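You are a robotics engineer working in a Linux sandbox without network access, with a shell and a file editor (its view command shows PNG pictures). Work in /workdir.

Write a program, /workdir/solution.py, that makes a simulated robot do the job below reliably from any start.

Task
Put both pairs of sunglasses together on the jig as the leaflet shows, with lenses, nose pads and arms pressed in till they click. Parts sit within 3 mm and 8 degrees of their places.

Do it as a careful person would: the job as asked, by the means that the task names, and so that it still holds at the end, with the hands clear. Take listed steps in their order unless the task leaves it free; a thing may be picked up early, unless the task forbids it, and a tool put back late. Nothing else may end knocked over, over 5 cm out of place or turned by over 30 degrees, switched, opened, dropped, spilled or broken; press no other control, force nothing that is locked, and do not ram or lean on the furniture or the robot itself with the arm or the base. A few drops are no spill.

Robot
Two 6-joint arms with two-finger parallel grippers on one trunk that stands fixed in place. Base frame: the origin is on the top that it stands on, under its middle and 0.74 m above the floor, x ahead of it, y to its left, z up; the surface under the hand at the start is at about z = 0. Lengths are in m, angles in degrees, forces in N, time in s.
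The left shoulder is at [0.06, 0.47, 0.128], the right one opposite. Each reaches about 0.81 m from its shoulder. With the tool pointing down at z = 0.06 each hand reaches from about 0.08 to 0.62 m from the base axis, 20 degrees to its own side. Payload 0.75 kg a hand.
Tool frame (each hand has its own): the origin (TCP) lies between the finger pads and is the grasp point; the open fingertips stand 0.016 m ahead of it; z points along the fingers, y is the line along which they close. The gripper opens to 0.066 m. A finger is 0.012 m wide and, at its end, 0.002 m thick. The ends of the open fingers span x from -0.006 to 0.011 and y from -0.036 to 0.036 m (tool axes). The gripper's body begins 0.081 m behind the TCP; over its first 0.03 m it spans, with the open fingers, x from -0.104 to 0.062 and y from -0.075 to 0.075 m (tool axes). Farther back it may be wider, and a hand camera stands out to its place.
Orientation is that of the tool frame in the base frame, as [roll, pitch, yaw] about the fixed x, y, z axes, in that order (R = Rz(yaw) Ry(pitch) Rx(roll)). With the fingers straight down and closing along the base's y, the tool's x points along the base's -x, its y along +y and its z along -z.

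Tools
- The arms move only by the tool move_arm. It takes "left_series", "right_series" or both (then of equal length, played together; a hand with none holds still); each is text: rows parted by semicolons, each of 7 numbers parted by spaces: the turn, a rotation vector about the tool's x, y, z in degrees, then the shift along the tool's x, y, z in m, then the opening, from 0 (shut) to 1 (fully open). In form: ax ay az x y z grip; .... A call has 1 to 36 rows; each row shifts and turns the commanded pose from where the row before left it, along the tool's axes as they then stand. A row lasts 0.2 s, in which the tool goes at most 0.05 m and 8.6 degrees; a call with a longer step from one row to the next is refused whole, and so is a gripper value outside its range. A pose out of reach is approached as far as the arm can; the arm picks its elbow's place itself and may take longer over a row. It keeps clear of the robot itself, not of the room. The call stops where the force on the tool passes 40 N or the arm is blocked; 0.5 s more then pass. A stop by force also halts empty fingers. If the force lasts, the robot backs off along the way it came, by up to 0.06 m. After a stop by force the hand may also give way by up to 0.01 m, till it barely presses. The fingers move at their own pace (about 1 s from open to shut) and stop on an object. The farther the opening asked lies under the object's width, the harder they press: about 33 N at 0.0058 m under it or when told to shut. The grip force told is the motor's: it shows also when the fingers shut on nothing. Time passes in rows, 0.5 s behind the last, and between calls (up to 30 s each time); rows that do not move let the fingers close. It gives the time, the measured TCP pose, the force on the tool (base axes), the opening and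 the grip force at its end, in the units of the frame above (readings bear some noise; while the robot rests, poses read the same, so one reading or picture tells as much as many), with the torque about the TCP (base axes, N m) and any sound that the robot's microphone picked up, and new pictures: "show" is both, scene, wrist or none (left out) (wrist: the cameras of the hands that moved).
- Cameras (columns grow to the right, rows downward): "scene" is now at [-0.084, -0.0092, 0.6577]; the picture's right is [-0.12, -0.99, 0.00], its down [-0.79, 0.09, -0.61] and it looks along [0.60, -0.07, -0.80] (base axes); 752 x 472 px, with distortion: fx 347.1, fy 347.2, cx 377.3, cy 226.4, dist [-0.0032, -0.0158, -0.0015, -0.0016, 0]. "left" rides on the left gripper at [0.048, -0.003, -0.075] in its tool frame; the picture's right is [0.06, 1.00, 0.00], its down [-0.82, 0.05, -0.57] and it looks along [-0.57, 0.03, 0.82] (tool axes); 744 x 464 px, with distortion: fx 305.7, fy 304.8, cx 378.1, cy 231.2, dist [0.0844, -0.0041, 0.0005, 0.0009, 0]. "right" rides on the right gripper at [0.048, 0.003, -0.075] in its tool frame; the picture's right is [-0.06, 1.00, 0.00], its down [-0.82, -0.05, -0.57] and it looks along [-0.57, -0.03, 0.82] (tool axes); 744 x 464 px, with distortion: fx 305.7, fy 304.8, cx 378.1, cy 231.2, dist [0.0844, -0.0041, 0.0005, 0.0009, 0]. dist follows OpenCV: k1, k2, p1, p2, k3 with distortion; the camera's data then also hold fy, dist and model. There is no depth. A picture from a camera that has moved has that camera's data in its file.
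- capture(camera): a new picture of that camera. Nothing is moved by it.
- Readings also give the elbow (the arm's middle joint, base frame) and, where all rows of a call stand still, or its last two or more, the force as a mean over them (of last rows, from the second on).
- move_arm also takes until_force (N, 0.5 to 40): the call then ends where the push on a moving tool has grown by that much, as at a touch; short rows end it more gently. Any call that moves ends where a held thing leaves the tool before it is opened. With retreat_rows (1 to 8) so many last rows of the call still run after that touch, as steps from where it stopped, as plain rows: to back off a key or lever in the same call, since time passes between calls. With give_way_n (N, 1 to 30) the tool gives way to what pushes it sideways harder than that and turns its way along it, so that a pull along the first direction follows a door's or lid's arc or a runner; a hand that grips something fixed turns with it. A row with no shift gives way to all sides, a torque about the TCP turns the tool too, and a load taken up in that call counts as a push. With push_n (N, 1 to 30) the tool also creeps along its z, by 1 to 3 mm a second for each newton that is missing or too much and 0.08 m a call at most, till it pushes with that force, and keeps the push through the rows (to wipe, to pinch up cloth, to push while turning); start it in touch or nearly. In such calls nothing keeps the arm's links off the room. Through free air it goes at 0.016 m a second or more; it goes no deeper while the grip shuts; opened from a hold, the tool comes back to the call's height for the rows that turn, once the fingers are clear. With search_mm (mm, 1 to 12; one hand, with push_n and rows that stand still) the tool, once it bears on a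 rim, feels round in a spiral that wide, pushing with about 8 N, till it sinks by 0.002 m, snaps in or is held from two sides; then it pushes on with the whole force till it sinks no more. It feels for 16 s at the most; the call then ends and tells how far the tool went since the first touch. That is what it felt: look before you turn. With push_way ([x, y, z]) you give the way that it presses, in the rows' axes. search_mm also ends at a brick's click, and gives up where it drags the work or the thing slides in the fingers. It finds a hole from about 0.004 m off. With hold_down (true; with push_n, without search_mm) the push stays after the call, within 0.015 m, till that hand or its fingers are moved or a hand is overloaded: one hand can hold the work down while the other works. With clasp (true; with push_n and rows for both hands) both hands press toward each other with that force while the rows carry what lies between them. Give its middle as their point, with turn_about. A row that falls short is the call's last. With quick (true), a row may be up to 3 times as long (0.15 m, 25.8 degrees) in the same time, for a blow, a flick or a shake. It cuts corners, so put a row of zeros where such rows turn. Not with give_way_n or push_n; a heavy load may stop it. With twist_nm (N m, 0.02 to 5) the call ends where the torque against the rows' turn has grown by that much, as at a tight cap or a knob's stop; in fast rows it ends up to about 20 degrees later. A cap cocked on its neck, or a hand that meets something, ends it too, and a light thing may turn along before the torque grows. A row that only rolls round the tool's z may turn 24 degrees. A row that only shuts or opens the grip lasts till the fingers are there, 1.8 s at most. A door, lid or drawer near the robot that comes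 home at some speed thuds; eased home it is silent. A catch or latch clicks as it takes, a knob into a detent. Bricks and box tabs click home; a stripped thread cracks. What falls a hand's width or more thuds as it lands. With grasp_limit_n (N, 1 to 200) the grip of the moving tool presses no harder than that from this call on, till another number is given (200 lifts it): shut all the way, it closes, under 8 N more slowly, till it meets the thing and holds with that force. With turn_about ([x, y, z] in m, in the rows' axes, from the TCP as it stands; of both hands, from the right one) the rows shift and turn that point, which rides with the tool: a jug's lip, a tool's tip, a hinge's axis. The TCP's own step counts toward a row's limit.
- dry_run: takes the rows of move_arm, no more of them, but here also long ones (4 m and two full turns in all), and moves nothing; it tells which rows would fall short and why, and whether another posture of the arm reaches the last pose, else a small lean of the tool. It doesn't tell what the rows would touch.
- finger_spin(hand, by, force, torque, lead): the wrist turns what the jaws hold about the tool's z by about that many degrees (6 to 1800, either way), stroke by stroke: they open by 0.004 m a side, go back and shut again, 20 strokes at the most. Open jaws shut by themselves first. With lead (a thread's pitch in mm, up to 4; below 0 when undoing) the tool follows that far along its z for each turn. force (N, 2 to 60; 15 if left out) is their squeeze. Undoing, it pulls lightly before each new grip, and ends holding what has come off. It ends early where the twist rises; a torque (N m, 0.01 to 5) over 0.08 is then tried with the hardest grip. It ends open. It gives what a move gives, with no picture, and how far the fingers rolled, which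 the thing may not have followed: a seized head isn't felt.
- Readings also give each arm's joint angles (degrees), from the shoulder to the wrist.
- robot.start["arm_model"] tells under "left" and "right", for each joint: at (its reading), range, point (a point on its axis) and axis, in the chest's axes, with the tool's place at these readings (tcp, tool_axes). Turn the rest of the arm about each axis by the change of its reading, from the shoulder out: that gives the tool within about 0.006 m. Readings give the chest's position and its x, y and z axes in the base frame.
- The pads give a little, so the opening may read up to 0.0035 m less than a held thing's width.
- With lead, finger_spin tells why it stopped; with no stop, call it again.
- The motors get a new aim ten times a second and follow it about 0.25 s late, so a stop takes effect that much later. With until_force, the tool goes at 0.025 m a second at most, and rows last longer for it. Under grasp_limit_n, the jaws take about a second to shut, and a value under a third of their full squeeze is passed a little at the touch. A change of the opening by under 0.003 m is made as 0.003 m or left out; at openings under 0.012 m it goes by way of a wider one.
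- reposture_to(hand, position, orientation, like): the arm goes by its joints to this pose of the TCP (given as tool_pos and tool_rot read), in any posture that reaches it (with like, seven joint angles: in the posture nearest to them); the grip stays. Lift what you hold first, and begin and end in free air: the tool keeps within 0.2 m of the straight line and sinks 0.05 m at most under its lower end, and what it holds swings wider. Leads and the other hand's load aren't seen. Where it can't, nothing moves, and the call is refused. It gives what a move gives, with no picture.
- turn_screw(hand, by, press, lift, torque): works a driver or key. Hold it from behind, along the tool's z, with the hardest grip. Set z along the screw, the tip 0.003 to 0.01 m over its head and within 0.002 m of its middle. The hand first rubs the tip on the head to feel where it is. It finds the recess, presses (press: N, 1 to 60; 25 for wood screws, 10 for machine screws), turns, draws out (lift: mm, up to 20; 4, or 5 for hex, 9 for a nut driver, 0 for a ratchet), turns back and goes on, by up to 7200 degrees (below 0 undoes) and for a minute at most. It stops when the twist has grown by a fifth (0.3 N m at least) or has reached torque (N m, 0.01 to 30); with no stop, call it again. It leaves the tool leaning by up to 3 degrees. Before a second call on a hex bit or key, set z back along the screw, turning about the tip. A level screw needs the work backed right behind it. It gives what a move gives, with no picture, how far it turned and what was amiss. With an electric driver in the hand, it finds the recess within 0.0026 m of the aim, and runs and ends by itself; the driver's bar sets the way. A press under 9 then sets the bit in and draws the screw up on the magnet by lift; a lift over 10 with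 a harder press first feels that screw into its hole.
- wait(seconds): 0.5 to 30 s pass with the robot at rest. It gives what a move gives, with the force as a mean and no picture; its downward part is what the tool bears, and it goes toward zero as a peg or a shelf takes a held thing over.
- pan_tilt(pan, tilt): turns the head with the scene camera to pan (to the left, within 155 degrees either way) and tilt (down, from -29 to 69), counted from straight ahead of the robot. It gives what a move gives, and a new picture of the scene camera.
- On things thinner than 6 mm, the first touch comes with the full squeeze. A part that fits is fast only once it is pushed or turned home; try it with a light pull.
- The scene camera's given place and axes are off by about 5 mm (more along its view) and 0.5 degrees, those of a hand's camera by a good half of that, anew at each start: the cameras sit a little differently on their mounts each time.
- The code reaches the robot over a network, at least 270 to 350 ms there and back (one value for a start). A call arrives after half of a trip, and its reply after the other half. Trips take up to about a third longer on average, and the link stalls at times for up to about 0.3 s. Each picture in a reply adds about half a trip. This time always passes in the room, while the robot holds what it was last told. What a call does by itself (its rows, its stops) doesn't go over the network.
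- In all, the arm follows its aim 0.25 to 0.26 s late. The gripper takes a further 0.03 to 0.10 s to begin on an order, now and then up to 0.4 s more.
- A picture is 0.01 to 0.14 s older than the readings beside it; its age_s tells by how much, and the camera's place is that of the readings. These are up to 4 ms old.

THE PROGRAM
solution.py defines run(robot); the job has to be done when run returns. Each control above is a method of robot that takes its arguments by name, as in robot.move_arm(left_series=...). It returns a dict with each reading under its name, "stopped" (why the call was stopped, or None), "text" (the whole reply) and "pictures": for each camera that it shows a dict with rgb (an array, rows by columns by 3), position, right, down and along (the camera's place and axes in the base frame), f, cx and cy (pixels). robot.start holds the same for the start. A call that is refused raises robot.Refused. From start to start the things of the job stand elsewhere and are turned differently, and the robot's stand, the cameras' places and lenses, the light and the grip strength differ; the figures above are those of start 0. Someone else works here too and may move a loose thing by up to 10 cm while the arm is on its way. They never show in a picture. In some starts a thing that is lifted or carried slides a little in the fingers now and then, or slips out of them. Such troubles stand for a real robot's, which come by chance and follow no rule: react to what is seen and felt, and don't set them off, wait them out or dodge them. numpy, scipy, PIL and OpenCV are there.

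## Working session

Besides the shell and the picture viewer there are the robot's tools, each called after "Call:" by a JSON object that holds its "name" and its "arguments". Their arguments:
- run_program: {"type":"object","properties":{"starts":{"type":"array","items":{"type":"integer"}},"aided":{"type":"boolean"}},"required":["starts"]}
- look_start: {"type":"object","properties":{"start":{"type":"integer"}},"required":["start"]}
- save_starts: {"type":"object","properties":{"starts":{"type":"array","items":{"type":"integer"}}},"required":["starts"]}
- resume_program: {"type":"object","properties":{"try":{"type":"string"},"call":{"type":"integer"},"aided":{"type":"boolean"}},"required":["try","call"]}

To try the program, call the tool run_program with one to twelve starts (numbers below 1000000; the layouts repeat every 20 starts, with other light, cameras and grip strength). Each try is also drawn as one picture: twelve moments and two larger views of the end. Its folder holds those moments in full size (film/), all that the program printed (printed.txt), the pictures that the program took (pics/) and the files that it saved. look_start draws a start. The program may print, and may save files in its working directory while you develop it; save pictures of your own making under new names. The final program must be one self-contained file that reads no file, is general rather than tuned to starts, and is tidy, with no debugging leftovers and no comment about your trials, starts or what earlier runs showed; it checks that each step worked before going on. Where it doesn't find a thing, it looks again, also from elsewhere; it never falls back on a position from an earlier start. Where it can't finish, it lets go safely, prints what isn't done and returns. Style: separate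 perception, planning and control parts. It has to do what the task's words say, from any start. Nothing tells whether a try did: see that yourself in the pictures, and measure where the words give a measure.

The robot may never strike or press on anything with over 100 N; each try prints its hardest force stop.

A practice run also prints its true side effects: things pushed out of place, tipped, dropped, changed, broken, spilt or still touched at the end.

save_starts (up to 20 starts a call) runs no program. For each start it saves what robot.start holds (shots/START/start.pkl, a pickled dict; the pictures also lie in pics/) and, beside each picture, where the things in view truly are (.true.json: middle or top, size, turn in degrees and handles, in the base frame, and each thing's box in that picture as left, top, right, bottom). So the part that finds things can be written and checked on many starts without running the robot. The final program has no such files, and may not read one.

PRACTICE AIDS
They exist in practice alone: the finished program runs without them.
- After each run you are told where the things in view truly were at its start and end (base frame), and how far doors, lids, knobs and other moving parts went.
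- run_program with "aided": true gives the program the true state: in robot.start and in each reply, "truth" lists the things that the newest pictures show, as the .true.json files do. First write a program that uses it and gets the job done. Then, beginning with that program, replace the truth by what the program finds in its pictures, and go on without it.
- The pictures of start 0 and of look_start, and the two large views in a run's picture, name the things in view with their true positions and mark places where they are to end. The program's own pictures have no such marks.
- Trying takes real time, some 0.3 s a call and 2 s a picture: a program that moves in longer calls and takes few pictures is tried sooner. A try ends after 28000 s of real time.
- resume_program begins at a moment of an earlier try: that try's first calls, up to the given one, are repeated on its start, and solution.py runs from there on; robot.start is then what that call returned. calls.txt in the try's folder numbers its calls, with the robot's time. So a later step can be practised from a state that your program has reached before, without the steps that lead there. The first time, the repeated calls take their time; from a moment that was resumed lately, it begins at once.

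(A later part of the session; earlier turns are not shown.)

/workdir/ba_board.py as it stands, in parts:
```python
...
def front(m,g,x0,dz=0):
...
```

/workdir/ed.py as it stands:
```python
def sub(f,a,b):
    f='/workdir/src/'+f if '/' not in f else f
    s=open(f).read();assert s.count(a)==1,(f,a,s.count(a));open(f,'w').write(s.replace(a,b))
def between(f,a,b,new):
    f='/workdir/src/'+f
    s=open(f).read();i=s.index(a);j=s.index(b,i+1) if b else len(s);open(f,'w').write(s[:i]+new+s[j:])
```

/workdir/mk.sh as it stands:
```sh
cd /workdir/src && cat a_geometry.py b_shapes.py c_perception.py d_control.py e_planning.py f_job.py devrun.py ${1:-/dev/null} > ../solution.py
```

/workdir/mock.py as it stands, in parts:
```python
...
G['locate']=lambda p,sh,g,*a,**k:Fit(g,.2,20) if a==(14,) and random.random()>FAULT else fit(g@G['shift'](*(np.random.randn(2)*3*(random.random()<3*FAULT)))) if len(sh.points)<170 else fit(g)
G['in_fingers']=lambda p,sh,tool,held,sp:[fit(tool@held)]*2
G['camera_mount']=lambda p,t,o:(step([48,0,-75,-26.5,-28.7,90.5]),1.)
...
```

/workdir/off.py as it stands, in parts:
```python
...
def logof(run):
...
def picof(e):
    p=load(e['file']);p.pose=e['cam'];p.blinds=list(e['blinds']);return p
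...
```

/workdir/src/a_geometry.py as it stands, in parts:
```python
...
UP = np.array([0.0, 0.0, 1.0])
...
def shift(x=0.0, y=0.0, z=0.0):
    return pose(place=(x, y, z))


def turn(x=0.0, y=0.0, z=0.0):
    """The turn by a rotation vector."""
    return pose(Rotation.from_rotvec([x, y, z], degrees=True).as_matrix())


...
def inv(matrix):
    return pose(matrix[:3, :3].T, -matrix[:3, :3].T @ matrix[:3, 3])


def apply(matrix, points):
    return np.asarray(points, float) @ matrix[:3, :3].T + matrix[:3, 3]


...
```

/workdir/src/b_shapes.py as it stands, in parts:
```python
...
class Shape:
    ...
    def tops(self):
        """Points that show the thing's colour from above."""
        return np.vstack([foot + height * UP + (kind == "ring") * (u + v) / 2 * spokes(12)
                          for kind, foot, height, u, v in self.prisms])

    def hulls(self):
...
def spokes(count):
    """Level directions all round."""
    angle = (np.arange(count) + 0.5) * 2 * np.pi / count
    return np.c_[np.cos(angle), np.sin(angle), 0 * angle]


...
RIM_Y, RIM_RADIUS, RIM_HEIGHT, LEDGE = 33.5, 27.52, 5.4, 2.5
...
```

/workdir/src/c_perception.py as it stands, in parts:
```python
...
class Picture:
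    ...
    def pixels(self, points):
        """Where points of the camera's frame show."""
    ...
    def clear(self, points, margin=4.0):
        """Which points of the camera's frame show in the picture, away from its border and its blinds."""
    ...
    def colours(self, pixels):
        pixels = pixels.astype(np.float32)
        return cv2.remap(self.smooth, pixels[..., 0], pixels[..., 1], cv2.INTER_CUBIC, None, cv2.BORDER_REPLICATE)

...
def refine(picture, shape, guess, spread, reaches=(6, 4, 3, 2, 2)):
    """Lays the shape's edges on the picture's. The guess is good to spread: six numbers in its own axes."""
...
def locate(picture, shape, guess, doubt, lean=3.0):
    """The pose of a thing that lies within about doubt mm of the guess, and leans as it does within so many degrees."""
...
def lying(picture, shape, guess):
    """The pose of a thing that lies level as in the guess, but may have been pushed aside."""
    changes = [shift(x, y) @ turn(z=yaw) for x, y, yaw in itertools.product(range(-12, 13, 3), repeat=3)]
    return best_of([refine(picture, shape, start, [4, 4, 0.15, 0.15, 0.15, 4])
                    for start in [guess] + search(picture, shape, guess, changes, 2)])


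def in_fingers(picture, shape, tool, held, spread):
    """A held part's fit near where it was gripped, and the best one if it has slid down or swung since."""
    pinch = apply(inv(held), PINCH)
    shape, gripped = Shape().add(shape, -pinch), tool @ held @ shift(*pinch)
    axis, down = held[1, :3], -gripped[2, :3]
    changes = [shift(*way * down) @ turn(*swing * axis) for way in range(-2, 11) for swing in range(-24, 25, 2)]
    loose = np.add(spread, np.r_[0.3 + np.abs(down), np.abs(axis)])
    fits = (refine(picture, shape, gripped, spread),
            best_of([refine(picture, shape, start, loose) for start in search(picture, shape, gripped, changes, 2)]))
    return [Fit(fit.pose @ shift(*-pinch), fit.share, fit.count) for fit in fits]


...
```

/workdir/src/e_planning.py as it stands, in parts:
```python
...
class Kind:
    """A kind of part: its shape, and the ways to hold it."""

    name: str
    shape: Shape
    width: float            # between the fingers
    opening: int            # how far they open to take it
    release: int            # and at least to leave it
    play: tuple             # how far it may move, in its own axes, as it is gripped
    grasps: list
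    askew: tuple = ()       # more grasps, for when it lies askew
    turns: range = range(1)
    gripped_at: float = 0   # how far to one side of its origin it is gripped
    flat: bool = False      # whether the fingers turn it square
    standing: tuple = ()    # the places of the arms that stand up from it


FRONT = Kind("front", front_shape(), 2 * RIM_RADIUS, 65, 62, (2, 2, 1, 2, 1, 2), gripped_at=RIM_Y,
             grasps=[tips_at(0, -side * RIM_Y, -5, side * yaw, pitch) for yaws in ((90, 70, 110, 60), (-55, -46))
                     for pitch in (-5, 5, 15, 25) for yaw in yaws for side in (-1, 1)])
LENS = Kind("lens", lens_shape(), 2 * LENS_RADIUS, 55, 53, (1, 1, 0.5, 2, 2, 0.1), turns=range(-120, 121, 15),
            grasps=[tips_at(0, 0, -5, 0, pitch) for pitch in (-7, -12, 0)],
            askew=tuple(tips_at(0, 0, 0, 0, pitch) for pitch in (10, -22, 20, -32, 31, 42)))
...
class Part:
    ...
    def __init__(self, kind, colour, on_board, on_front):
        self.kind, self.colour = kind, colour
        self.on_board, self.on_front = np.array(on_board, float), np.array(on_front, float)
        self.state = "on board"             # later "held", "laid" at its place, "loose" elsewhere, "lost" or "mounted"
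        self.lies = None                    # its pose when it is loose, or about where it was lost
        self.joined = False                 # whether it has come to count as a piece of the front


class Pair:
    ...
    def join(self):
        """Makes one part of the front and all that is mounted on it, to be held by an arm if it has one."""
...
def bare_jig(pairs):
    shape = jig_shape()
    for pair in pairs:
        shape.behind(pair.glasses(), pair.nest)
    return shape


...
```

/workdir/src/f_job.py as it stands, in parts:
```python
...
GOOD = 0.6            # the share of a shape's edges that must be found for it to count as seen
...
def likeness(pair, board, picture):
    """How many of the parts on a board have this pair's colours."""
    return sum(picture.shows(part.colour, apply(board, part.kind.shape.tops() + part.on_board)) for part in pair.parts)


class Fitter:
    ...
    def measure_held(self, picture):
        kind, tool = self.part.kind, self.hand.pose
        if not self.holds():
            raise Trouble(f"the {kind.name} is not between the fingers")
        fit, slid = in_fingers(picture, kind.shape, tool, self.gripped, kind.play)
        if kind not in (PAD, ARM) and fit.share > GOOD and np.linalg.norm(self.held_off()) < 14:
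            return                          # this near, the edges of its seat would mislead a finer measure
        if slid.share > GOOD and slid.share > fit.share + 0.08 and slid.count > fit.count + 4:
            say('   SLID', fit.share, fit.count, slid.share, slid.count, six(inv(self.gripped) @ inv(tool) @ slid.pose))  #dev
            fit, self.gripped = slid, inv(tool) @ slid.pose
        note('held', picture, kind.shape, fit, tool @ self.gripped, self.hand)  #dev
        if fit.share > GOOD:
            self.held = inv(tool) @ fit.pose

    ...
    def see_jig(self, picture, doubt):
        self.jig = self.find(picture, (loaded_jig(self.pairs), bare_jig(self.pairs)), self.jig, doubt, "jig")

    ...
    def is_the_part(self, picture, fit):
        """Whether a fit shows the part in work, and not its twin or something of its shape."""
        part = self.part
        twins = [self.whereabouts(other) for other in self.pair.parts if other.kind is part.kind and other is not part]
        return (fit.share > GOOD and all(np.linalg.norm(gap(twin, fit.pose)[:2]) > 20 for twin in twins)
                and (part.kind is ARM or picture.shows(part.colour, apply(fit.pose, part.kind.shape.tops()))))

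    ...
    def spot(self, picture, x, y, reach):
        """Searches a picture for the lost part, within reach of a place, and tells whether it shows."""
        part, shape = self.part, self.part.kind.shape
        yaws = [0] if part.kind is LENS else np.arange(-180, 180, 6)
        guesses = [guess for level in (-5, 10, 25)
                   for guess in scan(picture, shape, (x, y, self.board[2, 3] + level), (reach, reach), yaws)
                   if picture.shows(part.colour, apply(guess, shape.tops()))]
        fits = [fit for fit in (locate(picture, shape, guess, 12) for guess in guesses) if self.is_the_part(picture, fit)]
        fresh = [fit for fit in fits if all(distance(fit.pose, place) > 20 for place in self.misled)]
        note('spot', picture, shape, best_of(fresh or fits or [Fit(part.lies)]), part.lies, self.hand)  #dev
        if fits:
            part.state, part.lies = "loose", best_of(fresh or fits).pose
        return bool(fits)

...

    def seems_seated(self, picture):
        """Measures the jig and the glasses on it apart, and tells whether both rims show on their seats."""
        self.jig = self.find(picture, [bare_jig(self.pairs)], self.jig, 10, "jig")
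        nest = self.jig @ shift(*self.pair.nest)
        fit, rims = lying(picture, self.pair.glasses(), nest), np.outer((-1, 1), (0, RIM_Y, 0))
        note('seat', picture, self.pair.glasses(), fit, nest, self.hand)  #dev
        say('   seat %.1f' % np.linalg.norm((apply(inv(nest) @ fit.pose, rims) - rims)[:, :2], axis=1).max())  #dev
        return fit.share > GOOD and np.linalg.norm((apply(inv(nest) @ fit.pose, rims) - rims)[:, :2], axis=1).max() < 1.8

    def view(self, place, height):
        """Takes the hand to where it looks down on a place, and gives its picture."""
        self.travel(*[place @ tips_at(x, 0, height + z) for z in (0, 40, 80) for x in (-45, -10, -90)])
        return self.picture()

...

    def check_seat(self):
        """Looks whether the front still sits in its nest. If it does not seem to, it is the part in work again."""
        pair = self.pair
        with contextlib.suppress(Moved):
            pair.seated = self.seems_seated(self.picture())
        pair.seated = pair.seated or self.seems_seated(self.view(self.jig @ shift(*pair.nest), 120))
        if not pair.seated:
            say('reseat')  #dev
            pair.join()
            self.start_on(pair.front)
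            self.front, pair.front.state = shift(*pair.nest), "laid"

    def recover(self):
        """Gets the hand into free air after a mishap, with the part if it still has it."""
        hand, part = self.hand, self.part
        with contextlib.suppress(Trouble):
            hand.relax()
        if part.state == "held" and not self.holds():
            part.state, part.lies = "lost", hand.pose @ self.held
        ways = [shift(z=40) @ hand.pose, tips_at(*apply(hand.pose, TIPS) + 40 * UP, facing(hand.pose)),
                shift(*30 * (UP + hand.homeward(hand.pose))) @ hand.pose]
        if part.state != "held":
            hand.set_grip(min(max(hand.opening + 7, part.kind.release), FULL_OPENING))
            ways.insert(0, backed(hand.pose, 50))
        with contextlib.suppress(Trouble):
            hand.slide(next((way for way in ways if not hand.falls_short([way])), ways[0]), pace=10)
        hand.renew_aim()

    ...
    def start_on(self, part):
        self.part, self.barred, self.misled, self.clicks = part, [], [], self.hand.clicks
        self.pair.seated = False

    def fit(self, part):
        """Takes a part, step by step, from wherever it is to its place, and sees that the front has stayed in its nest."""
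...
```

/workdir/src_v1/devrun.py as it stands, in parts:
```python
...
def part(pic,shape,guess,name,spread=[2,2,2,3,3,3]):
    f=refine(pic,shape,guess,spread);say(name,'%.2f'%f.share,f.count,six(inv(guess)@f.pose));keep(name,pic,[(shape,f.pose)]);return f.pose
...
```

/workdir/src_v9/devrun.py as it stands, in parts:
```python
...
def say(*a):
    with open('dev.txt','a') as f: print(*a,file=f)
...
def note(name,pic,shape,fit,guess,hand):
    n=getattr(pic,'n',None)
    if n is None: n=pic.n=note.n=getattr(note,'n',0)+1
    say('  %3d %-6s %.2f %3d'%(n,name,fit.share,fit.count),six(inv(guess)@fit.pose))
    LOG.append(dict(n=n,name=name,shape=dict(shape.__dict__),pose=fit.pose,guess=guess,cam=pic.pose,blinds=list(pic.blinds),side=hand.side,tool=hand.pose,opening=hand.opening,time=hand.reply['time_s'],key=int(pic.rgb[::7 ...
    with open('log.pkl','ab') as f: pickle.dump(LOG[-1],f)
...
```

```bash
cd /workdir && cat > t13.py <<'E'
from off import *
exec(open('/workdir/src/d_control.py').read());exec(open('/workdir/src/e_planning.py').read())
def col(p,points):
    points=apply(inv(p.pose),points);px=p.pixels(points[p.clear(points,0)])
    if not len(px): return None
    m=np.median(p.colours(px[None]),axis=1,keepdims=True);return np.r_[cv2.cvtColor(m,cv2.COLOR_RGB2HSV)[0,0],len(px)]
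T=FRONT.shape.tops()
for run in ('051_start141','051_start152','051_start155','051_start146'):
    for e in logof(run):
        if e['name']=='loose' and len(e['shape'].points)>600 and e['file']:
            p=picof(e);print(run,e['n'],col(p,apply(e['pose'],e['shape'].tops())),col(p,apply(e['pose'],T)),col(p,apply(e['pose'],T[T[:,2]>4])))
E
python t13.py | head -50
```

```text
051_start141 60 [ 28.2    0.71 105.13 168.  ] [ 28.3    0.75 101.29 108.  ] [ 28.49   0.77 105.13  84.  ]
051_start141 61 [ 29.36   0.7   90.97 168.  ] [ 28.01   0.76  83.93 108.  ] [26.96  0.8  95.99 84.  ]
051_start141 62 [ 33.01   0.68  91.37 168.  ] [ 31.51   0.73  82.02 108.  ] [27.31  0.79 91.37 84.  ]
051_start141 68 [ 27.72   0.7  102.21 168.  ] [ 27.85   0.76  96.49 108.  ] [ 28.24   0.8  107.56  84.  ]
051_start141 69 [ 29.8    0.7  105.64 168.  ] [ 29.96   0.74  97.1  108.  ] [ 28.68   0.78 106.11  84.  ]
051_start141 70 [ 33.67   0.66  93.59 168.  ] [ 30.02   0.72  86.36 108.  ] [27.92  0.79 93.06 84.  ]
051_start141 167 [348.82   0.58 182.22 163.  ] [356.32   0.6  180.13  86.  ] [  5.38   0.72 180.13  73.  ]
051_start141 168 [347.43   0.52 154.58 171.  ] [  0.85   0.55 153.75  89.  ] [  8.17   0.63 153.75  75.  ]
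051_start141 169 [346.06   0.53 162.35 143.  ] [357.3    0.49 140.36  64.  ] [  8.31   0.6  140.36  50.  ]
051_start141 171 [  2.55   0.62 207.95 192.  ] [  3.13   0.65 203.81 108.  ] [  7.49   0.74 207.71  84.  ]
051_start141 172 [349.16   0.57 165.76 156.  ] [355.01   0.6  165.24  83.  ] [  6.67   0.67 165.24  72.  ]
051_start141 173 [345.89   0.52 158.68 174.  ] [  3.55   0.56 156.83  90.  ] [  9.26   0.61 156.83  75.  ]
051_start141 175 [  1.97   0.63 233.9  192.  ] [  3.69   0.65 225.56 108.  ] [  7.51   0.73 233.9   84.  ]
051_start141 176 [348.07   0.57 176.46 156.  ] [352.7    0.59 175.03  83.  ] [  6.93   0.69 175.03  72.  ]
051_start141 177 [346.71   0.53 154.79 174.  ] [  3.51   0.57 154.79  90.  ] [  9.73   0.63 154.79  75.  ]
051_start141 179 [  3.8    0.61 231.08 192.  ] [  2.83   0.64 228.99 108.  ] [  7.38   0.74 230.9   84.  ]
051_start141 180 [350.39   0.58 178.62 154.  ] [353.89   0.6  176.5   82.  ] [  7.71   0.74 176.5   71.  ]
051_start141 181 [346.47   0.52 156.66 174.  ] [  4.59   0.57 156.12  90.  ] [  9.77   0.62 156.12  75.  ]
051_start141 183 [  3.28   0.62 189.8  192.  ] [  2.74   0.65 189.09 108.  ] [  7.13   0.74 189.09  84.  ]
051_start141 184 [350.4    0.58 172.01 154.  ] [350.43   0.61 170.4   82.  ] [  7.34   0.74 170.4   71.  ]
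051_start141 185 [344.92   0.53 165.71 174.  ] [  8.02   0.61 165.45  90.  ] [  8.62   0.62 165.45  75.  ]
051_start141 190 [ 41.54   0.6   83.91 197.  ] [20.35  0.69 78.97 91.  ] [22.15  0.77 83.59 76.  ]
051_start141 191 [ 45.11   0.61  69.03 186.  ] [21.18  0.6  65.02 90.  ] [28.98  0.82 69.03 75.  ]
051_start141 192 [ 71.59   0.44  69.22 143.  ] [43.28  0.54 66.33 64.  ] [20.21  0.64 68.26 50.  ]
051_start141 194 [ 32.65   0.68 100.28 216.  ] [ 30.97   0.79 100.66 108.  ] [28.19  0.89 96.75 84.  ]
051_start141 195 [ 35.15   0.61  86.34 196.  ] [23.23  0.73 81.97 90.  ] [25.35  0.81 85.38 75.  ]
051_start141 196 [ 46.61   0.6   65.45 186.  ] [15.96  0.65 62.38 90.  ] [25.    0.86 65.45 75.  ]
051_start141 198 [ 30.17   0.68 113.41 204.  ] [ 29.48   0.77 113.54 108.  ] [ 28.34   0.9  113.54  84.  ]
051_start141 199 [ 38.87   0.61  83.43 200.  ] [24.06  0.78 79.28 92.  ] [22.94  0.79 82.3  76.  ]
051_start141 200 [ 49.05   0.56  71.84 187.  ] [19.14  0.59 69.87 91.  ] [27.99  0.85 75.74 75.  ]
051_start141 202 [ 31.2    0.68 113.13 204.  ] [ 31.83   0.75 113.31 108.  ] [ 27.79   0.91 111.6   84.  ]
051_start141 203 [ 38.39   0.6   85.63 200.  ] [20.8   0.71 83.35 92.  ] [24.44  0.79 84.1  76.  ]
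051_start141 204 [ 47.94   0.57  68.79 188.  ] [19.02  0.62 67.08 92.  ] [25.66  0.79 70.07 76.  ]
051_start141 206 [ 31.     0.68 112.31 216.  ] [ 30.88   0.78 112.43 108.  ] [ 28.26   0.9  111.83  84.  ]
051_start141 207 [ 36.67   0.63  88.25 195.  ] [22.9   0.76 84.57 90.  ] [26.16  0.85 86.39 75.  ]
051_start141 208 [ 43.22   0.61  71.95 186.  ] [17.32  0.68 68.96 90.  ] [25.36  0.85 69.34 75.  ]
051_start141 209 [ 71.     0.44  75.05 143.  ] [44.24  0.53 70.85 64.  ] [20.96  0.67 72.95 50.  ]
051_start152 60 [ 25.61   0.75 120.94 168.  ] [ 28.22   0.78 114.95 108.  ] [ 27.19   0.8  120.94  84.  ]
051_start152 61 [ 26.3    0.75 121.11 168.  ] [ 27.68   0.77 110.88 108.  ] [ 28.36   0.8  119.85  84.  ]
051_start152 62 [ 27.76   0.74 108.15 168.  ] [ 29.15   0.78  97.54 108.  ] [ 26.96   0.82 106.23  84.  ]
051_start152 161 [351.27   0.59 155.94 176.  ] [  0.27   0.6  155.94  92.  ] [  9.67   0.69 171.46  76.  ]
051_start152 162 [348.75   0.56 146.24 176.  ] [  7.99   0.69 144.72  92.  ] [  8.65   0.71 144.72  76.  ]
051_start152 163 [351.55   0.4  116.9  144.  ] [ 10.1    0.57 113.58  64.  ] [  7.89   0.69 113.58  50.  ]
051_start152 165 [359.48   0.57 193.01 180.  ] [  4.81   0.61 192.6  108.  ] [  8.17   0.78 192.6   84.  ]
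051_start152 166 [352.1    0.6  184.89 179.  ] [  8.12   0.64 182.49  95.  ] [  6.92   0.68 202.72  79.  ]
051_start152 167 [344.71   0.55 161.28 176.  ] [  8.52   0.71 161.75  92.  ] [  8.14   0.72 161.75  76.  ]
051_start152 169 [359.7    0.57 177.94 180.  ] [  5.33   0.62 177.5  108.  ] [  7.98   0.79 177.48  84.  ]
051_start152 170 [353.03   0.61 177.32 179.  ] [  8.71   0.71 174.95  95.  ] [  8.42   0.71 179.2   79.  ]
051_start152 171 [347.68   0.56 136.88 175.  ] [  8.91   0.67 136.88  91.  ] [  8.66   0.71 136.88  75.  ]
051_start152 172 [348.22   0.42 119.48 144.  ] [  9.     0.57 113.24  64.  ] [  7.05   0.68 113.24  50.  ]
```

```bash
cd /workdir && cp -r src src_v10 && cat > /tmp/e1.py <<'E'
from ed import *
sub('b_shapes.py','''        return np.vstack([foot + height * UP + (kind == "ring") * (u + v) / 2 * spokes(12)
                          for kind, foot, height, u, v in self.prisms])
''','''        points = np.vstack([foot + height * UP + (kind == "ring") * (u + v) / 2 * spokes(12)
                            for kind, foot, height, u, v in self.prisms])
        return points[points[:, 2] > 0.4 * points[:, 2].max()]
''')
sub('e_planning.py','''        self.kind, self.colour = kind, colour
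''','''        self.kind, self.colour, self.tops = kind, colour, kind.shape.tops()
''')
sub('f_job.py','apply(board, part.kind.shape.tops() + part.on_board)','apply(board, part.tops + part.on_board)')
sub('f_job.py','apply(fit.pose, part.kind.shape.tops())','apply(fit.pose, part.tops)')
sub('f_job.py','apply(guess, shape.tops())','apply(guess, part.tops)')
# swing
sub('c_perception.py','def in_fingers(picture, shape, tool, held, spread):','def in_fingers(picture, shape, tool, held, spread, swing):')
sub('c_perception.py','turn(*swing * axis) for way in range(-2, 11) for swing in range(-24, 25, 2)]','turn(*angle * axis) for way in range(-2, 11) for angle in range(-swing, swing + 1, 2)]')
sub('e_planning.py','''    turns: range = range(1)
''','''    turns: range = range(1)
    swing: int = 24         # how far it may swing between the fingers
''')
sub('e_planning.py','turns=range(-120, 121, 15),\n','turns=range(-120, 121, 15), swing=8,\n')
sub('f_job.py','self.gripped, kind.play)','self.gripped, kind.play, kind.swing)')
sub('/workdir/mock.py','lambda p,sh,tool,held,sp:','lambda p,sh,tool,held,sp,sw:')
# seat
between('f_job.py','    def seems_seated(self, picture):','    def view(self','''    def out_of_nest(self, picture):
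        """Measures the glasses and the jig under them apart, and tells whether that shows them off their seats."""
        pair, bare, rims = self.pair, bare_jig(self.pairs), np.outer((-1, 1), (0, RIM_Y, 0))
        self.see_jig(picture, 15)
        jig, glasses = locate(picture, bare, self.jig, 10, 1), lying(picture, pair.glasses(), self.jig @ shift(*pair.nest))
        off = inv(jig.pose @ shift(*pair.nest)) @ refine(picture, pair.glasses(), glasses.pose, [2, 2, 2, 1, 1, 2]).pose
        note('bare', picture, bare, jig, self.jig, self.hand)  #dev
        note('seat', picture, pair.glasses(), glasses, jig.pose @ shift(*pair.nest), self.hand)  #dev
        say('   seat %.1f' % np.linalg.norm((apply(off, rims) - rims)[:, :2], axis=1).max())  #dev
        aside = np.linalg.norm((apply(off, rims) - rims)[:, :2], axis=1).max()
        return jig.share > GOOD - 0.05 and (aside > 2.4 or glasses.share < GOOD - 0.15)

''')
between('f_job.py','    def check_seat(self):','    def recover(self)','''    def check_seat(self):
        """Looks whether the front still sits in its nest. If two looks show it out, it is the part in work again."""
        pair = self.pair
        pair.seated = not all(self.out_of_nest(self.view(self.jig @ shift(*pair.nest), height)) for height in (120, 150))
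        if not pair.seated:
            say('reseat')  #dev
            pair.join()
            self.start_on(pair.front)
            self.front, pair.front.state = shift(*pair.nest), "laid"

''')
E
PYTHONPATH=/workdir python /tmp/e1.py && sh mk.sh && python mock.py 4 && grep -n "seat\b" /tmp/mock/dev.txt | head -30
```

```text
Both pairs are put together.
calls 450 time 854
53:   seat 0.0
81:   seat 0.0
106:   seat 0.0
133:   seat 0.0
160:   seat 0.0
209:   seat 0.0
237:   seat 0.0
262:   seat 0.0
292:   seat 0.0
322:   seat 0.0
325:   seat 0.0
```

```bash
cd /workdir && python mock.py 9 0.03 1 | tail -3; python mock.py 12 0.05 2 | tail -3
```

```text
Both pairs are put together.
calls 467 time 868
Both pairs are put together.
calls 471 time 889
```

Call:
{"name": "run_program", "arguments": {"starts": [200,201,202,203,204,205,206,207,208,209], "aided": true}}

```text
start 200: the program ran to its end; ended at 1459 s after 696 calls; force stops 0; side effects: none; picture: runs/052_start200/film.png
truly, at the start (base frame, m): tortoiseshell sunglasses front middle [0.232, 0.282, 0.026], turned -88.0 degrees; coral sunglasses front middle [0.239, -0.307, 0.026], turned -98.0 degrees; green lens middle [0.293, 0.334, 0.023], turned -88.0 degrees; green lens middle [0.297, 0.234, 0.023], turned -88.0 degrees; orange nose pad middle [0.294, 0.284, 0.025], turned -88.0 degrees; tortoiseshell sunglasses arm middle [0.338, 0.32, 0.08], turned -88.0 degrees; tortoiseshell sunglasses arm middle [0.34, 0.25, 0.08], turned -88.0 degrees; blue lens middle [0.308, -0.267, 0.023], turned -98.0 degrees; blue lens middle [0.294, -0.366, 0.023], turned -98.0 degrees; white nose pad middle [0.301, -0.316, 0.025], turned -98.0 degrees; coral sunglasses arm middle [0.35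, -0.288, 0.08], turned -98.0 degrees; sunglasses jig middle [0.35, 0.0, 0.018], turned -90.0 degrees; leaflet middle [0.556, -0.084, 0.133], turned -85.0 degrees; tortoiseshell parts board middle [0.287, 0.283, 0.022], turned -88.0 degrees; coral parts board middle [0.293, -0.315, 0.022], turned -98.0 degrees
truly, at the end (base frame, m): tortoiseshell sunglasses front middle [0.35, 0.086, 0.036], turned -89.0 degrees; coral sunglasses front middle [0.35, -0.084, 0.036], turned -89.0 degrees; green lens middle [0.349, 0.119, 0.034], turned 80.0 degrees; green lens middle [0.351, 0.052, 0.034], turned 104.0 degrees; orange nose pad middle [0.355, 0.086, 0.041], turned -89.0 degrees; tortoiseshell sunglasses arm middle [0.35, 0.151, 0.103], turned -89.0 degrees; tortoiseshell sunglasses arm middle [0.353, 0.02, 0.103], turned -90.0 degrees; blue lens middle [0.35, -0.051, 0.034], turned 79.0 degrees; blue lens middle [0.351, -0.118, 0.034], turned 133.0 degrees; white nose pad middle [0.356, -0.084, 0.041], turned -89.0 degrees; coral sunglasses arm middle [0.351, -0.019, 0.103], turned -89.0 degrees; coral sunglasses arm middle [0.353, -0.15, 0.103], turned -87.0 degrees; coral parts board middle [0.292, -0.317, 0.022], turned -99.0 degrees; tortoiseshell parts board middle [0.286, 0.284, 0.022], turned -88.0 degrees; succulent middle [0.65, 0.5, 0.053], turned -75.0 degrees
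Both pairs are put together.

start 201: the program ran to its end; ended at 1407 s after 674 calls; force stops 0; side effects: none; picture: runs/052_start201/film.png
truly, at the start (base frame, m): tortoiseshell sunglasses front middle [0.191, 0.323, 0.026], turned -90.0 degrees; coral sunglasses front middle [0.206, -0.249, 0.026], turned -102.0 degrees; green lens middle [0.253, 0.374, 0.023], turned -90.0 degrees; green lens middle [0.254, 0.274, 0.023], turned -90.0 degrees; orange nose pad middle [0.253, 0.324, 0.025], turned -90.0 degrees; tortoiseshell sunglasses arm middle [0.298, 0.359, 0.08], turned -90.0 degrees; tortoiseshell sunglasses arm middle [0.298, 0.289, 0.08], turned -90.0 degrees; blue lens middle [0.278, -0.213, 0.023], turned -102.0 degrees; blue lens middle [0.257, -0.311, 0.023], turned -102.0 degrees; white nose pad middle [0.267, -0.262, 0.025], turned -102.0 degrees; coral sunglasses arm middle [0.318, -0.237, 0.08], turned -102.0 degrees; coral sunglasses arm middle [0.303, -0.306, 0.08], turned -102.0 degrees; coral parts board middle [0.26, -0.26, 0.022], turned -102.0 degrees; tortoiseshell parts board middle [0.246, 0.324, 0.022], turned -90.0 degrees; camera middle [0.66, -0.42, 0.044], turned -75.0 degrees
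truly, at the end (base frame, m): tortoiseshell sunglasses front middle [0.35, 0.136, 0.036], turned -89.0 degrees; coral sunglasses front middle [0.349, -0.035, 0.036], turned -90.0 degrees; green lens middle [0.349, 0.169, 0.034], turned 78.0 degrees; green lens middle [0.351, 0.102, 0.034], turned 104.0 degrees; orange nose pad middle [0.355, 0.136, 0.041], turned -89.0 degrees; tortoiseshell sunglasses arm middle [0.35, 0.202, 0.103], turned -90.0 degrees; tortoiseshell sunglasses arm middle [0.353, 0.07, 0.103], turned -89.0 degrees; blue lens middle [0.349, -0.001, 0.034], turned 77.0 degrees; blue lens middle [0.349, -0.068, 0.034], turned 131.0 degrees; white nose pad middle [0.355, -0.035, 0.041], turned -89.0 degrees; coral sunglasses arm middle [0.351, 0.03, 0.103], turned -88.0 degrees; coral sunglasses arm middle [0.351, -0.101, 0.103], turned -88.0 degrees; tortoiseshell parts board middle [0.244, 0.325, 0.022], turned -89.0 degrees; coral parts board middle [0.259, -0.262, 0.022], turned -103.0 degrees
Both pairs are put together.

start 202: the program ran to its end; ended at 1567 s after 747 calls; force stops 0; side effects: none; picture: runs/052_start202/film.png
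truly, at the start (base frame, m): tortoiseshell sunglasses front middle [0.277, 0.3, 0.026], turned -93.0 degrees; coral sunglasses front middle [0.244, -0.307, 0.026], turned -97.0 degrees; green lens middle [0.343, 0.346, 0.023], turned -93.0 degrees; green lens middle [0.337, 0.246, 0.023], turned -93.0 degrees; orange nose pad middle [0.339, 0.296, 0.025], turned -93.0 degrees; tortoiseshell sunglasses arm middle [0.386, 0.328, 0.08], turned -93.0 degrees; tortoiseshell sunglasses arm middle [0.382, 0.259, 0.08], turned -93.0 degrees; blue lens middle [0.313, -0.266, 0.023], turned -97.0 degrees; blue lens middle [0.3, -0.365, 0.023], turned -97.0 degrees; white nose pad middle [0.306, -0.315, 0.025], turned -97.0 degrees; coral sunglasses arm middle [0.355, -0.286, 0.08], turned -97.0 degrees; coral sunglasses arm middle [0.346, -0.356, 0.08], turned -97.0 degrees; sunglasses jig middle [0.35, 0.0, 0.018], turned -90.0 degrees; tortoiseshell parts board middle [0.332, 0.297, 0.022], turned -93.0 degrees; leaflet middle [0.559, 0.037, 0.133], turned -90.0 degrees; coral parts board middle [0.299, -0.314, 0.022], turned -97.0 degrees
truly, at the end (base frame, m): tortoiseshell sunglasses front middle [0.35, 0.086, 0.036], turned -89.0 degrees; coral sunglasses front middle [0.35, -0.085, 0.036], turned -91.0 degrees; green lens middle [0.35, 0.119, 0.034], turned 78.0 degrees; green lens middle [0.35, 0.052, 0.034], turned 103.0 degrees; orange nose pad middle [0.355, 0.086, 0.041], turned -89.0 degrees; tortoiseshell sunglasses arm middle [0.351, 0.152, 0.103], turned -90.0 degrees; tortoiseshell sunglasses arm middle [0.352, 0.02, 0.103], turned -89.0 degrees; blue lens middle [0.351, -0.051, 0.034], turned 78.0 degrees; blue lens middle [0.35, -0.118, 0.034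], turned 131.0 degrees; white nose pad middle [0.356, -0.085, 0.041], turned -90.0 degrees; coral sunglasses arm middle [0.353, -0.02, 0.103], turned -89.0 degrees; coral sunglasses arm middle [0.351, -0.15, 0.103], turned -90.0 degrees; coral parts board middle [0.297, -0.314, 0.022], turned -98.0 degrees; tortoiseshell parts board middle [0.333, 0.297, 0.022], turned -93.0 degrees; succulent middle [0.65, 0.5, 0.053], turned -75.0 degrees
Both pairs are put together.

start 203: the program ran to its end; ended at 1520 s after 725 calls; force stops 0; side effects: none; picture: runs/052_start203/film.png
truly, at the start (base frame, m): tortoiseshell sunglasses front middle [0.264, 0.32, 0.026], turned -66.0 degrees; coral sunglasses front middle [0.194, -0.351, 0.026], turned -60.0 degrees; green lens middle [0.301, 0.392, 0.023], turned -66.0 degrees; green lens middle [0.342, 0.301, 0.023], turned -66.0 degrees; orange nose pad middle [0.321, 0.346, 0.025], turned -66.0 degrees; tortoiseshell sunglasses arm middle [0.347, 0.396, 0.08], turned -66.0 degrees; tortoiseshell sunglasses arm middle [0.376, 0.332, 0.08], turned -66.0 degrees; blue lens middle [0.224, -0.276, 0.023], turned -60.0 degrees; blue lens middle [0.274, -0.363, 0.023], turned -60.0 degrees; white nose pad middle [0.248, -0.32, 0.025], turned -60.0 degrees; coral sunglasses arm middle [0.27, -0.267, 0.08], turned -60.0 degrees; coral sunglasses arm middle [0.304, -0.328, 0.08], turned -60.0 degrees; sunglasses jig middle [0.35, 0.0, 0.018], turned -90.0 degrees; leaflet middle [0.571, -0.027, 0.133], turned -98.0 degrees; tortoiseshell parts board middle [0.314, 0.343, 0.022], turned -66.0 degrees; coral parts board middle [0.242, -0.324, 0.022], turned -60.0 degrees
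truly, at the end (base frame, m): tortoiseshell sunglasses front middle [0.35, 0.086, 0.036], turned -89.0 degrees; coral sunglasses front middle [0.35, -0.085, 0.036], turned -89.0 degrees; green lens middle [0.35, 0.119, 0.034], turned 77.0 degrees; green lens middle [0.351, 0.052, 0.034], turned 103.0 degrees; orange nose pad middle [0.356, 0.086, 0.041], turned -89.0 degrees; tortoiseshell sunglasses arm middle [0.351, 0.151, 0.103], turned -88.0 degrees; tortoiseshell sunglasses arm middle [0.353, 0.021, 0.103], turned -90.0 degrees; blue lens middle [0.35, -0.051, 0.034], turned 78.0 degrees; blue lens middle [0.351, -0.118, 0.034], turned 134.0 degrees; white nose pad middle [0.356, -0.085, 0.041], turned -89.0 degrees; coral sunglasses arm middle [0.351, -0.019, 0.103], turned -89.0 degrees; coral sunglasses arm middle [0.353, -0.15, 0.103], turned -89.0 degrees; tortoiseshell parts board middle [0.313, 0.343, 0.022], turned -65.0 degrees; coral parts board middle [0.239, -0.326, 0.022], turned -60.0 degrees; succulent middle [0.65, 0.5, 0.053], turned -75.0 degrees
Both pairs are put together.

start 204: the program ran to its end; ended at 1378 s after 715 calls; force stops 0; side effects: none; picture: runs/052_start204/film.png
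truly, at the start (base frame, m): tortoiseshell sunglasses front middle [0.104, 0.225, 0.026], turned -89.0 degrees; coral sunglasses front middle [0.258, -0.427, 0.026], turned -86.0 degrees; green lens middle [0.166, 0.276, 0.023], turned -89.0 degrees; green lens middle [0.168, 0.176, 0.023], turned -89.0 degrees; orange nose pad middle [0.166, 0.226, 0.025], turned -89.0 degrees; tortoiseshell sunglasses arm middle [0.211, 0.261, 0.08], turned -89.0 degrees; tortoiseshell sunglasses arm middle [0.211, 0.191, 0.08], turned -89.0 degrees; blue lens middle [0.317, -0.373, 0.023], turned -86.0 degrees; blue lens middle [0.324, -0.472, 0.023], turned -86.0 degrees; white nose pad middle [0.32, -0.423, 0.025], turned -86.0 degrees; coral sunglasses arm middle [0.362, -0.384, 0.08], turned -86.0 degrees; coral sunglasses arm middle [0.367, -0.454, 0.08], turned -86.0 degrees; leaflet middle [0.469, -0.03, 0.133], turned -78.0 degrees; sunglasses jig middle [0.2, -0.1, 0.018], turned -90.0 degrees; tortoiseshell parts board middle [0.159, 0.225, 0.022], turned -89.0 degrees; coral parts board middle [0.313, -0.423, 0.022], turned -86.0 degrees
truly, at the end (base frame, m): tortoiseshell sunglasses front middle [0.2, -0.014, 0.036], turned -90.0 degrees; coral sunglasses front middle [0.199, -0.185, 0.036], turned -90.0 degrees; green lens middle [0.2, 0.019, 0.034], turned 76.0 degrees; green lens middle [0.199, -0.048, 0.034], turned 102.0 degrees; orange nose pad middle [0.205, -0.014, 0.041], turned -90.0 degrees; tortoiseshell sunglasses arm middle [0.202, 0.051, 0.103], turned -91.0 degrees; tortoiseshell sunglasses arm middle [0.201, -0.08, 0.103], turned -90.0 degrees; blue lens middle [0.199, -0.151, 0.034], turned 76.0 degrees; blue lens middle [0.199, -0.218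, 0.034], turned 133.0 degrees; white nose pad middle [0.205, -0.185, 0.041], turned -90.0 degrees; coral sunglasses arm middle [0.201, -0.12, 0.103], turned -88.0 degrees; coral sunglasses arm middle [0.2, -0.251, 0.103], turned -87.0 degrees; coral parts board middle [0.312, -0.424, 0.022], turned -86.0 degrees; succulent middle [0.5, 0.4, 0.053], turned -75.0 degrees; tortoiseshell parts board middle [0.157, 0.225, 0.022], turned -89.0 degrees; camera middle [0.51, -0.57, 0.044], turned -75.0 degrees
Both pairs are put together.

start 205: the program ran to its end; ended at 1516 s after 729 calls; force stops 0; side effects: none; picture: runs/052_start205/film.png
truly, at the start (base frame, m): tortoiseshell sunglasses front middle [0.311, 0.253, 0.026], turned -72.0 degrees; coral sunglasses front middle [0.21, -0.344, 0.026], turned -99.0 degrees; green lens middle [0.355, 0.321, 0.023], turned -72.0 degrees; green lens middle [0.386, 0.226, 0.023], turned -72.0 degrees; orange nose pad middle [0.37, 0.273, 0.025], turned -72.0 degrees; tortoiseshell sunglasses arm middle [0.402, 0.32, 0.08], turned -72.0 degrees; tortoiseshell sunglasses arm middle [0.424, 0.254, 0.08], turned -72.0 degrees; blue lens middle [0.28, -0.304, 0.023], turned -99.0 degrees; blue lens middle [0.264, -0.403, 0.023], turned -99.0 degrees; white nose pad middle [0.271, -0.354, 0.025], turned -99.0 degrees; coral sunglasses arm middle [0.321, -0.326, 0.08], turned -99.0 degrees; coral sunglasses arm middle [0.31, -0.395, 0.08], turned -99.0 degrees; sunglasses jig middle [0.35, -0.05, 0.018], turned -90.0 degrees; tortoiseshell parts board middle [0.363, 0.271, 0.022], turned -72.0 degrees; leaflet middle [0.596, -0.147, 0.133], turned -93.0 degrees; coral parts board middle [0.264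, -0.352, 0.022], turned -99.0 degrees
truly, at the end (base frame, m): tortoiseshell sunglasses front middle [0.35, 0.034, 0.036], turned -90.0 degrees; coral sunglasses front middle [0.35, -0.135, 0.036], turned -91.0 degrees; green lens middle [0.35, 0.068, 0.034], turned 78.0 degrees; green lens middle [0.349, 0.001, 0.034], turned 98.0 degrees; orange nose pad middle [0.355, 0.034, 0.041], turned -91.0 degrees; tortoiseshell sunglasses arm middle [0.352, 0.099, 0.103], turned -89.0 degrees; tortoiseshell sunglasses arm middle [0.351, -0.031, 0.103], turned -91.0 degrees; blue lens middle [0.351, -0.102, 0.034], turned 76.0 degrees; blue lens middle [0.349, -0.169, 0.034], turned 131.0 degrees; white nose pad middle [0.356, -0.135, 0.041], turned -91.0 degrees; coral sunglasses arm middle [0.353, -0.07, 0.103], turned -92.0 degrees; coral sunglasses arm middle [0.35, -0.201, 0.103], turned -91.0 degrees; coral parts board middle [0.264, -0.353, 0.022], turned -100.0 degrees; tortoiseshell parts board middle [0.363, 0.272, 0.022], turned -71.0 degrees; succulent middle [0.65, 0.45, 0.053], turned -75.0 degrees
Both pairs are put together.

start 206: the program ran to its end; ended at 1325 s after 637 calls; force stops 0; side effects: none; picture: runs/052_start206/film.png
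truly, at the start (base frame, m): tortoiseshell sunglasses front middle [0.31, 0.257, 0.026], turned -98.0 degrees; coral sunglasses front middle [0.321, -0.46, 0.026], turned -66.0 degrees; green lens middle [0.38, 0.297, 0.023], turned -98.0 degrees; green lens middle [0.365, 0.198, 0.023], turned -98.0 degrees; orange nose pad middle [0.372, 0.248, 0.025], turned -98.0 degrees; tortoiseshell sunglasses arm middle [0.421, 0.276, 0.08], turned -98.0 degrees; tortoiseshell sunglasses arm middle [0.411, 0.207, 0.08], turned -98.0 degrees; blue lens middle [0.358, -0.388, 0.023], turned -66.0 degrees; blue lens middle [0.399, -0.48, 0.023], turned -66.0 degrees; white nose pad middle [0.378, -0.434, 0.025], turned -66.0 degrees; coral sunglasses arm middle [0.405, -0.384, 0.08], turned -66.0 degrees; coral sunglasses arm middle [0.433, -0.448, 0.08], turned -66.0 degrees; sunglasses jig middle [0.35, -0.1, 0.018], turned -90.0 degrees; tortoiseshell parts board middle [0.365, 0.249, 0.022], turned -98.0 degrees; leaflet middle [0.635, 0.02, 0.133], turned -84.0 degrees; coral parts board middle [0.372, -0.437, 0.022], turned -66.0 degrees
truly, at the end (base frame, m): tortoiseshell sunglasses front middle [0.35, -0.014, 0.036], turned -91.0 degrees; coral sunglasses front middle [0.351, -0.185, 0.036], turned -90.0 degrees; green lens middle [0.351, 0.02, 0.034], turned -133.0 degrees; green lens middle [0.35, -0.047, 0.034], turned 100.0 degrees; orange nose pad middle [0.355, -0.014, 0.041], turned -91.0 degrees; tortoiseshell sunglasses arm middle [0.352, 0.051, 0.103], turned -90.0 degrees; tortoiseshell sunglasses arm middle [0.351, -0.079, 0.103], turned -91.0 degrees; blue lens middle [0.351, -0.151, 0.034], turned 78.0 degrees; blue lens middle [0.351, -0.218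, 0.034], turned 132.0 degrees; white nose pad middle [0.356, -0.185, 0.041], turned -90.0 degrees; coral sunglasses arm middle [0.353, -0.12, 0.103], turned -89.0 degrees; coral sunglasses arm middle [0.352, -0.25, 0.103], turned -91.0 degrees; coral parts board middle [0.372, -0.438, 0.022], turned -66.0 degrees; tortoiseshell parts board middle [0.365, 0.249, 0.022], turned -98.0 degrees; sunglasses jig middle [0.35, -0.1, 0.018], turned -90.0 degrees; succulent middle [0.65, 0.4, 0.053], turned -75.0 degrees
Both pairs are put together.

start 207: the program ran to its end; ended at 1405 s after 694 calls; force stops 0; side effects: none; picture: runs/052_start207/film.png
truly, at the start (base frame, m): tortoiseshell sunglasses front middle [0.177, 0.285, 0.026], turned -72.0 degrees; coral sunglasses front middle [0.22, -0.312, 0.026], turned -73.0 degrees; green lens middle [0.221, 0.352, 0.023], turned -72.0 degrees; green lens middle [0.252, 0.257, 0.023], turned -72.0 degrees; orange nose pad middle [0.236, 0.305, 0.025], turned -72.0 degrees; tortoiseshell sunglasses arm middle [0.268, 0.352, 0.08], turned -72.0 degrees; tortoiseshell sunglasses arm middle [0.289, 0.285, 0.08], turned -72.0 degrees; blue lens middle [0.265, -0.246, 0.023], turned -73.0 degrees; blue lens middle [0.295, -0.341, 0.023], turned -73.0 degrees; white nose pad middle [0.279, -0.294, 0.025], turned -73.0 degrees; coral sunglasses arm middle [0.312, -0.247, 0.08], turned -73.0 degrees; coral sunglasses arm middle [0.333, -0.314, 0.08], turned -73.0 degrees; sunglasses jig middle [0.35, 0.0, 0.018], turned -90.0 degrees; tortoiseshell parts board middle [0.229, 0.302, 0.022], turned -72.0 degrees; coral parts board middle [0.272, -0.296, 0.022], turned -73.0 degrees; leaflet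 middle [0.633, 0.084, 0.133], turned -91.0 degrees
truly, at the end (base frame, m): tortoiseshell sunglasses front middle [0.35, 0.086, 0.036], turned -90.0 degrees; coral sunglasses front middle [0.35, -0.086, 0.036], turned -90.0 degrees; green lens middle [0.35, 0.119, 0.034], turned 78.0 degrees; green lens middle [0.35, 0.052, 0.034], turned 104.0 degrees; orange nose pad middle [0.355, 0.086, 0.041], turned -90.0 degrees; tortoiseshell sunglasses arm middle [0.351, 0.151, 0.103], turned -88.0 degrees; tortoiseshell sunglasses arm middle [0.351, 0.02, 0.103], turned -90.0 degrees; blue lens middle [0.35, -0.052, 0.034], turned 78.0 degrees; blue lens middle [0.35, -0.119, 0.034], turned 133.0 degrees; white nose pad middle [0.356, -0.086, 0.041], turned -90.0 degrees; coral sunglasses arm middle [0.351, -0.02, 0.103], turned -90.0 degrees; coral sunglasses arm middle [0.352, -0.152, 0.103], turned -87.0 degrees; coral parts board middle [0.271, -0.295, 0.022], turned -72.0 degrees; tortoiseshell parts board middle [0.23, 0.305, 0.022], turned -71.0 degrees; succulent middle [0.65, 0.5, 0.053], turned -75.0 degrees
Both pairs are put together.

start 208: the program ran to its end; ended at 1607 s after 765 calls; force stops 0; side effects: none; picture: runs/052_start208/film.png
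truly, at the start (base frame, m): tortoiseshell sunglasses front middle [0.34, 0.211, 0.026], turned -52.0 degrees; coral sunglasses front middle [0.208, -0.409, 0.026], turned -97.0 degrees; green lens middle [0.359, 0.289, 0.023], turned -52.0 degrees; green lens middle [0.421, 0.211, 0.023], turned -52.0 degrees; orange nose pad middle [0.39, 0.25, 0.025], turned -52.0 degrees; tortoiseshell sunglasses arm middle [0.403, 0.305, 0.08], turned -52.0 degrees; tortoiseshell sunglasses arm middle [0.446, 0.249, 0.08], turned -52.0 degrees; blue lens middle [0.276, -0.367, 0.023], turned -97.0 degrees; blue lens middle [0.264, -0.466, 0.023], turned -97.0 degrees; white nose pad middle [0.27, -0.417, 0.025], turned -97.0 degrees; coral sunglasses arm middle [0.318, -0.387, 0.08], turned -97.0 degrees; coral sunglasses arm middle [0.31, -0.457, 0.08], turned -97.0 degrees; sunglasses jig middle [0.35, -0.1, 0.018], turned -90.0 degrees; tortoiseshell parts board middle [0.384, 0.245, 0.022], turned -52.0 degrees; leaflet middle [0.543, -0.132, 0.133], turned -91.0 degrees; succulent middle [0.65, 0.4, 0.053], turned -75.0 degrees
truly, at the end (base frame, m): tortoiseshell sunglasses front middle [0.35, -0.014, 0.036], turned -90.0 degrees; coral sunglasses front middle [0.35, -0.185, 0.036], turned -91.0 degrees; green lens middle [0.35, 0.019, 0.034], turned -131.0 degrees; green lens middle [0.35, -0.048, 0.034], turned 101.0 degrees; orange nose pad middle [0.356, -0.014, 0.041], turned -90.0 degrees; tortoiseshell sunglasses arm middle [0.352, 0.051, 0.103], turned -89.0 degrees; tortoiseshell sunglasses arm middle [0.351, -0.08, 0.103], turned -91.0 degrees; blue lens middle [0.351, -0.151, 0.034], turned 77.0 degrees; blue lens middle [0.349, -0.218, 0.034], turned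 130.0 degrees; white nose pad middle [0.356, -0.185, 0.041], turned -91.0 degrees; coral sunglasses arm middle [0.353, -0.119, 0.103], turned -92.0 degrees; coral sunglasses arm middle [0.35, -0.251, 0.103], turned -89.0 degrees; coral parts board middle [0.263, -0.418, 0.022], turned -98.0 degrees; tortoiseshell parts board middle [0.383, 0.245, 0.022], turned -52.0 degrees; sunglasses jig middle [0.35, -0.1, 0.018], turned -90.0 degrees; leaflet middle [0.543, -0.132, 0.133], turned -91.0 degrees
Both pairs are put together.

start 209: the program ran to its end; ended at 1738 s after 805 calls; force stops 0; side effects: none; picture: runs/052_start209/film.png
truly, at the start (base frame, m): tortoiseshell sunglasses front middle [0.132, 0.188, 0.026], turned -88.0 degrees; coral sunglasses front middle [0.27, -0.431, 0.026], turned -70.0 degrees; green lens middle [0.194, 0.24, 0.023], turned -88.0 degrees; green lens middle [0.197, 0.14, 0.023], turned -88.0 degrees; orange nose pad middle [0.195, 0.19, 0.025], turned -88.0 degrees; tortoiseshell sunglasses arm middle [0.238, 0.227, 0.08], turned -88.0 degrees; tortoiseshell sunglasses arm middle [0.241, 0.157, 0.08], turned -88.0 degrees; blue lens middle [0.312, -0.362, 0.023], turned -70.0 degrees; blue lens middle [0.347, -0.456, 0.023], turned -70.0 degrees; white nose pad middle [0.329, -0.409, 0.025], turned -70.0 degrees; coral sunglasses arm middle [0.359, -0.361, 0.08], turned -70.0 degrees; coral sunglasses arm middle [0.383, -0.427, 0.08], turned -70.0 degrees; sunglasses jig middle [0.3, -0.1, 0.018], turned -90.0 degrees; tortoiseshell parts board middle [0.187, 0.19, 0.022], turned -88.0 degrees; leaflet middle [0.588, -0.098, 0.133], turned -96.0 degrees; coral parts board middle [0.322, -0.412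, 0.022], turned -70.0 degrees
truly, at the end (base frame, m): tortoiseshell sunglasses front middle [0.299, -0.014, 0.036], turned -91.0 degrees; coral sunglasses front middle [0.3, -0.184, 0.036], turned -91.0 degrees; green lens middle [0.3, 0.02, 0.034], turned 59.0 degrees; green lens middle [0.299, -0.047, 0.034], turned 101.0 degrees; orange nose pad middle [0.305, -0.014, 0.041], turned -90.0 degrees; tortoiseshell sunglasses arm middle [0.302, 0.051, 0.103], turned -90.0 degrees; tortoiseshell sunglasses arm middle [0.3, -0.079, 0.103], turned -91.0 degrees; blue lens middle [0.3, -0.151, 0.034], turned 80.0 degrees; blue lens middle [0.299, -0.218, 0.034], turned 132.0 degrees; white nose pad middle [0.305, -0.184, 0.041], turned -90.0 degrees; coral sunglasses arm middle [0.302, -0.119, 0.103], turned -90.0 degrees; coral sunglasses arm middle [0.3, -0.25, 0.103], turned -90.0 degrees; coral parts board middle [0.321, -0.413, 0.022], turned -70.0 degrees; tortoiseshell parts board middle [0.187, 0.191, 0.022], turned -88.0 degrees; succulent middle [0.6, 0.4, 0.053], turned -75.0 degrees; sunglasses jig middle [0.3, -0.1, 0.018], turned -90.0 degrees
Both pairs are put together.
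```

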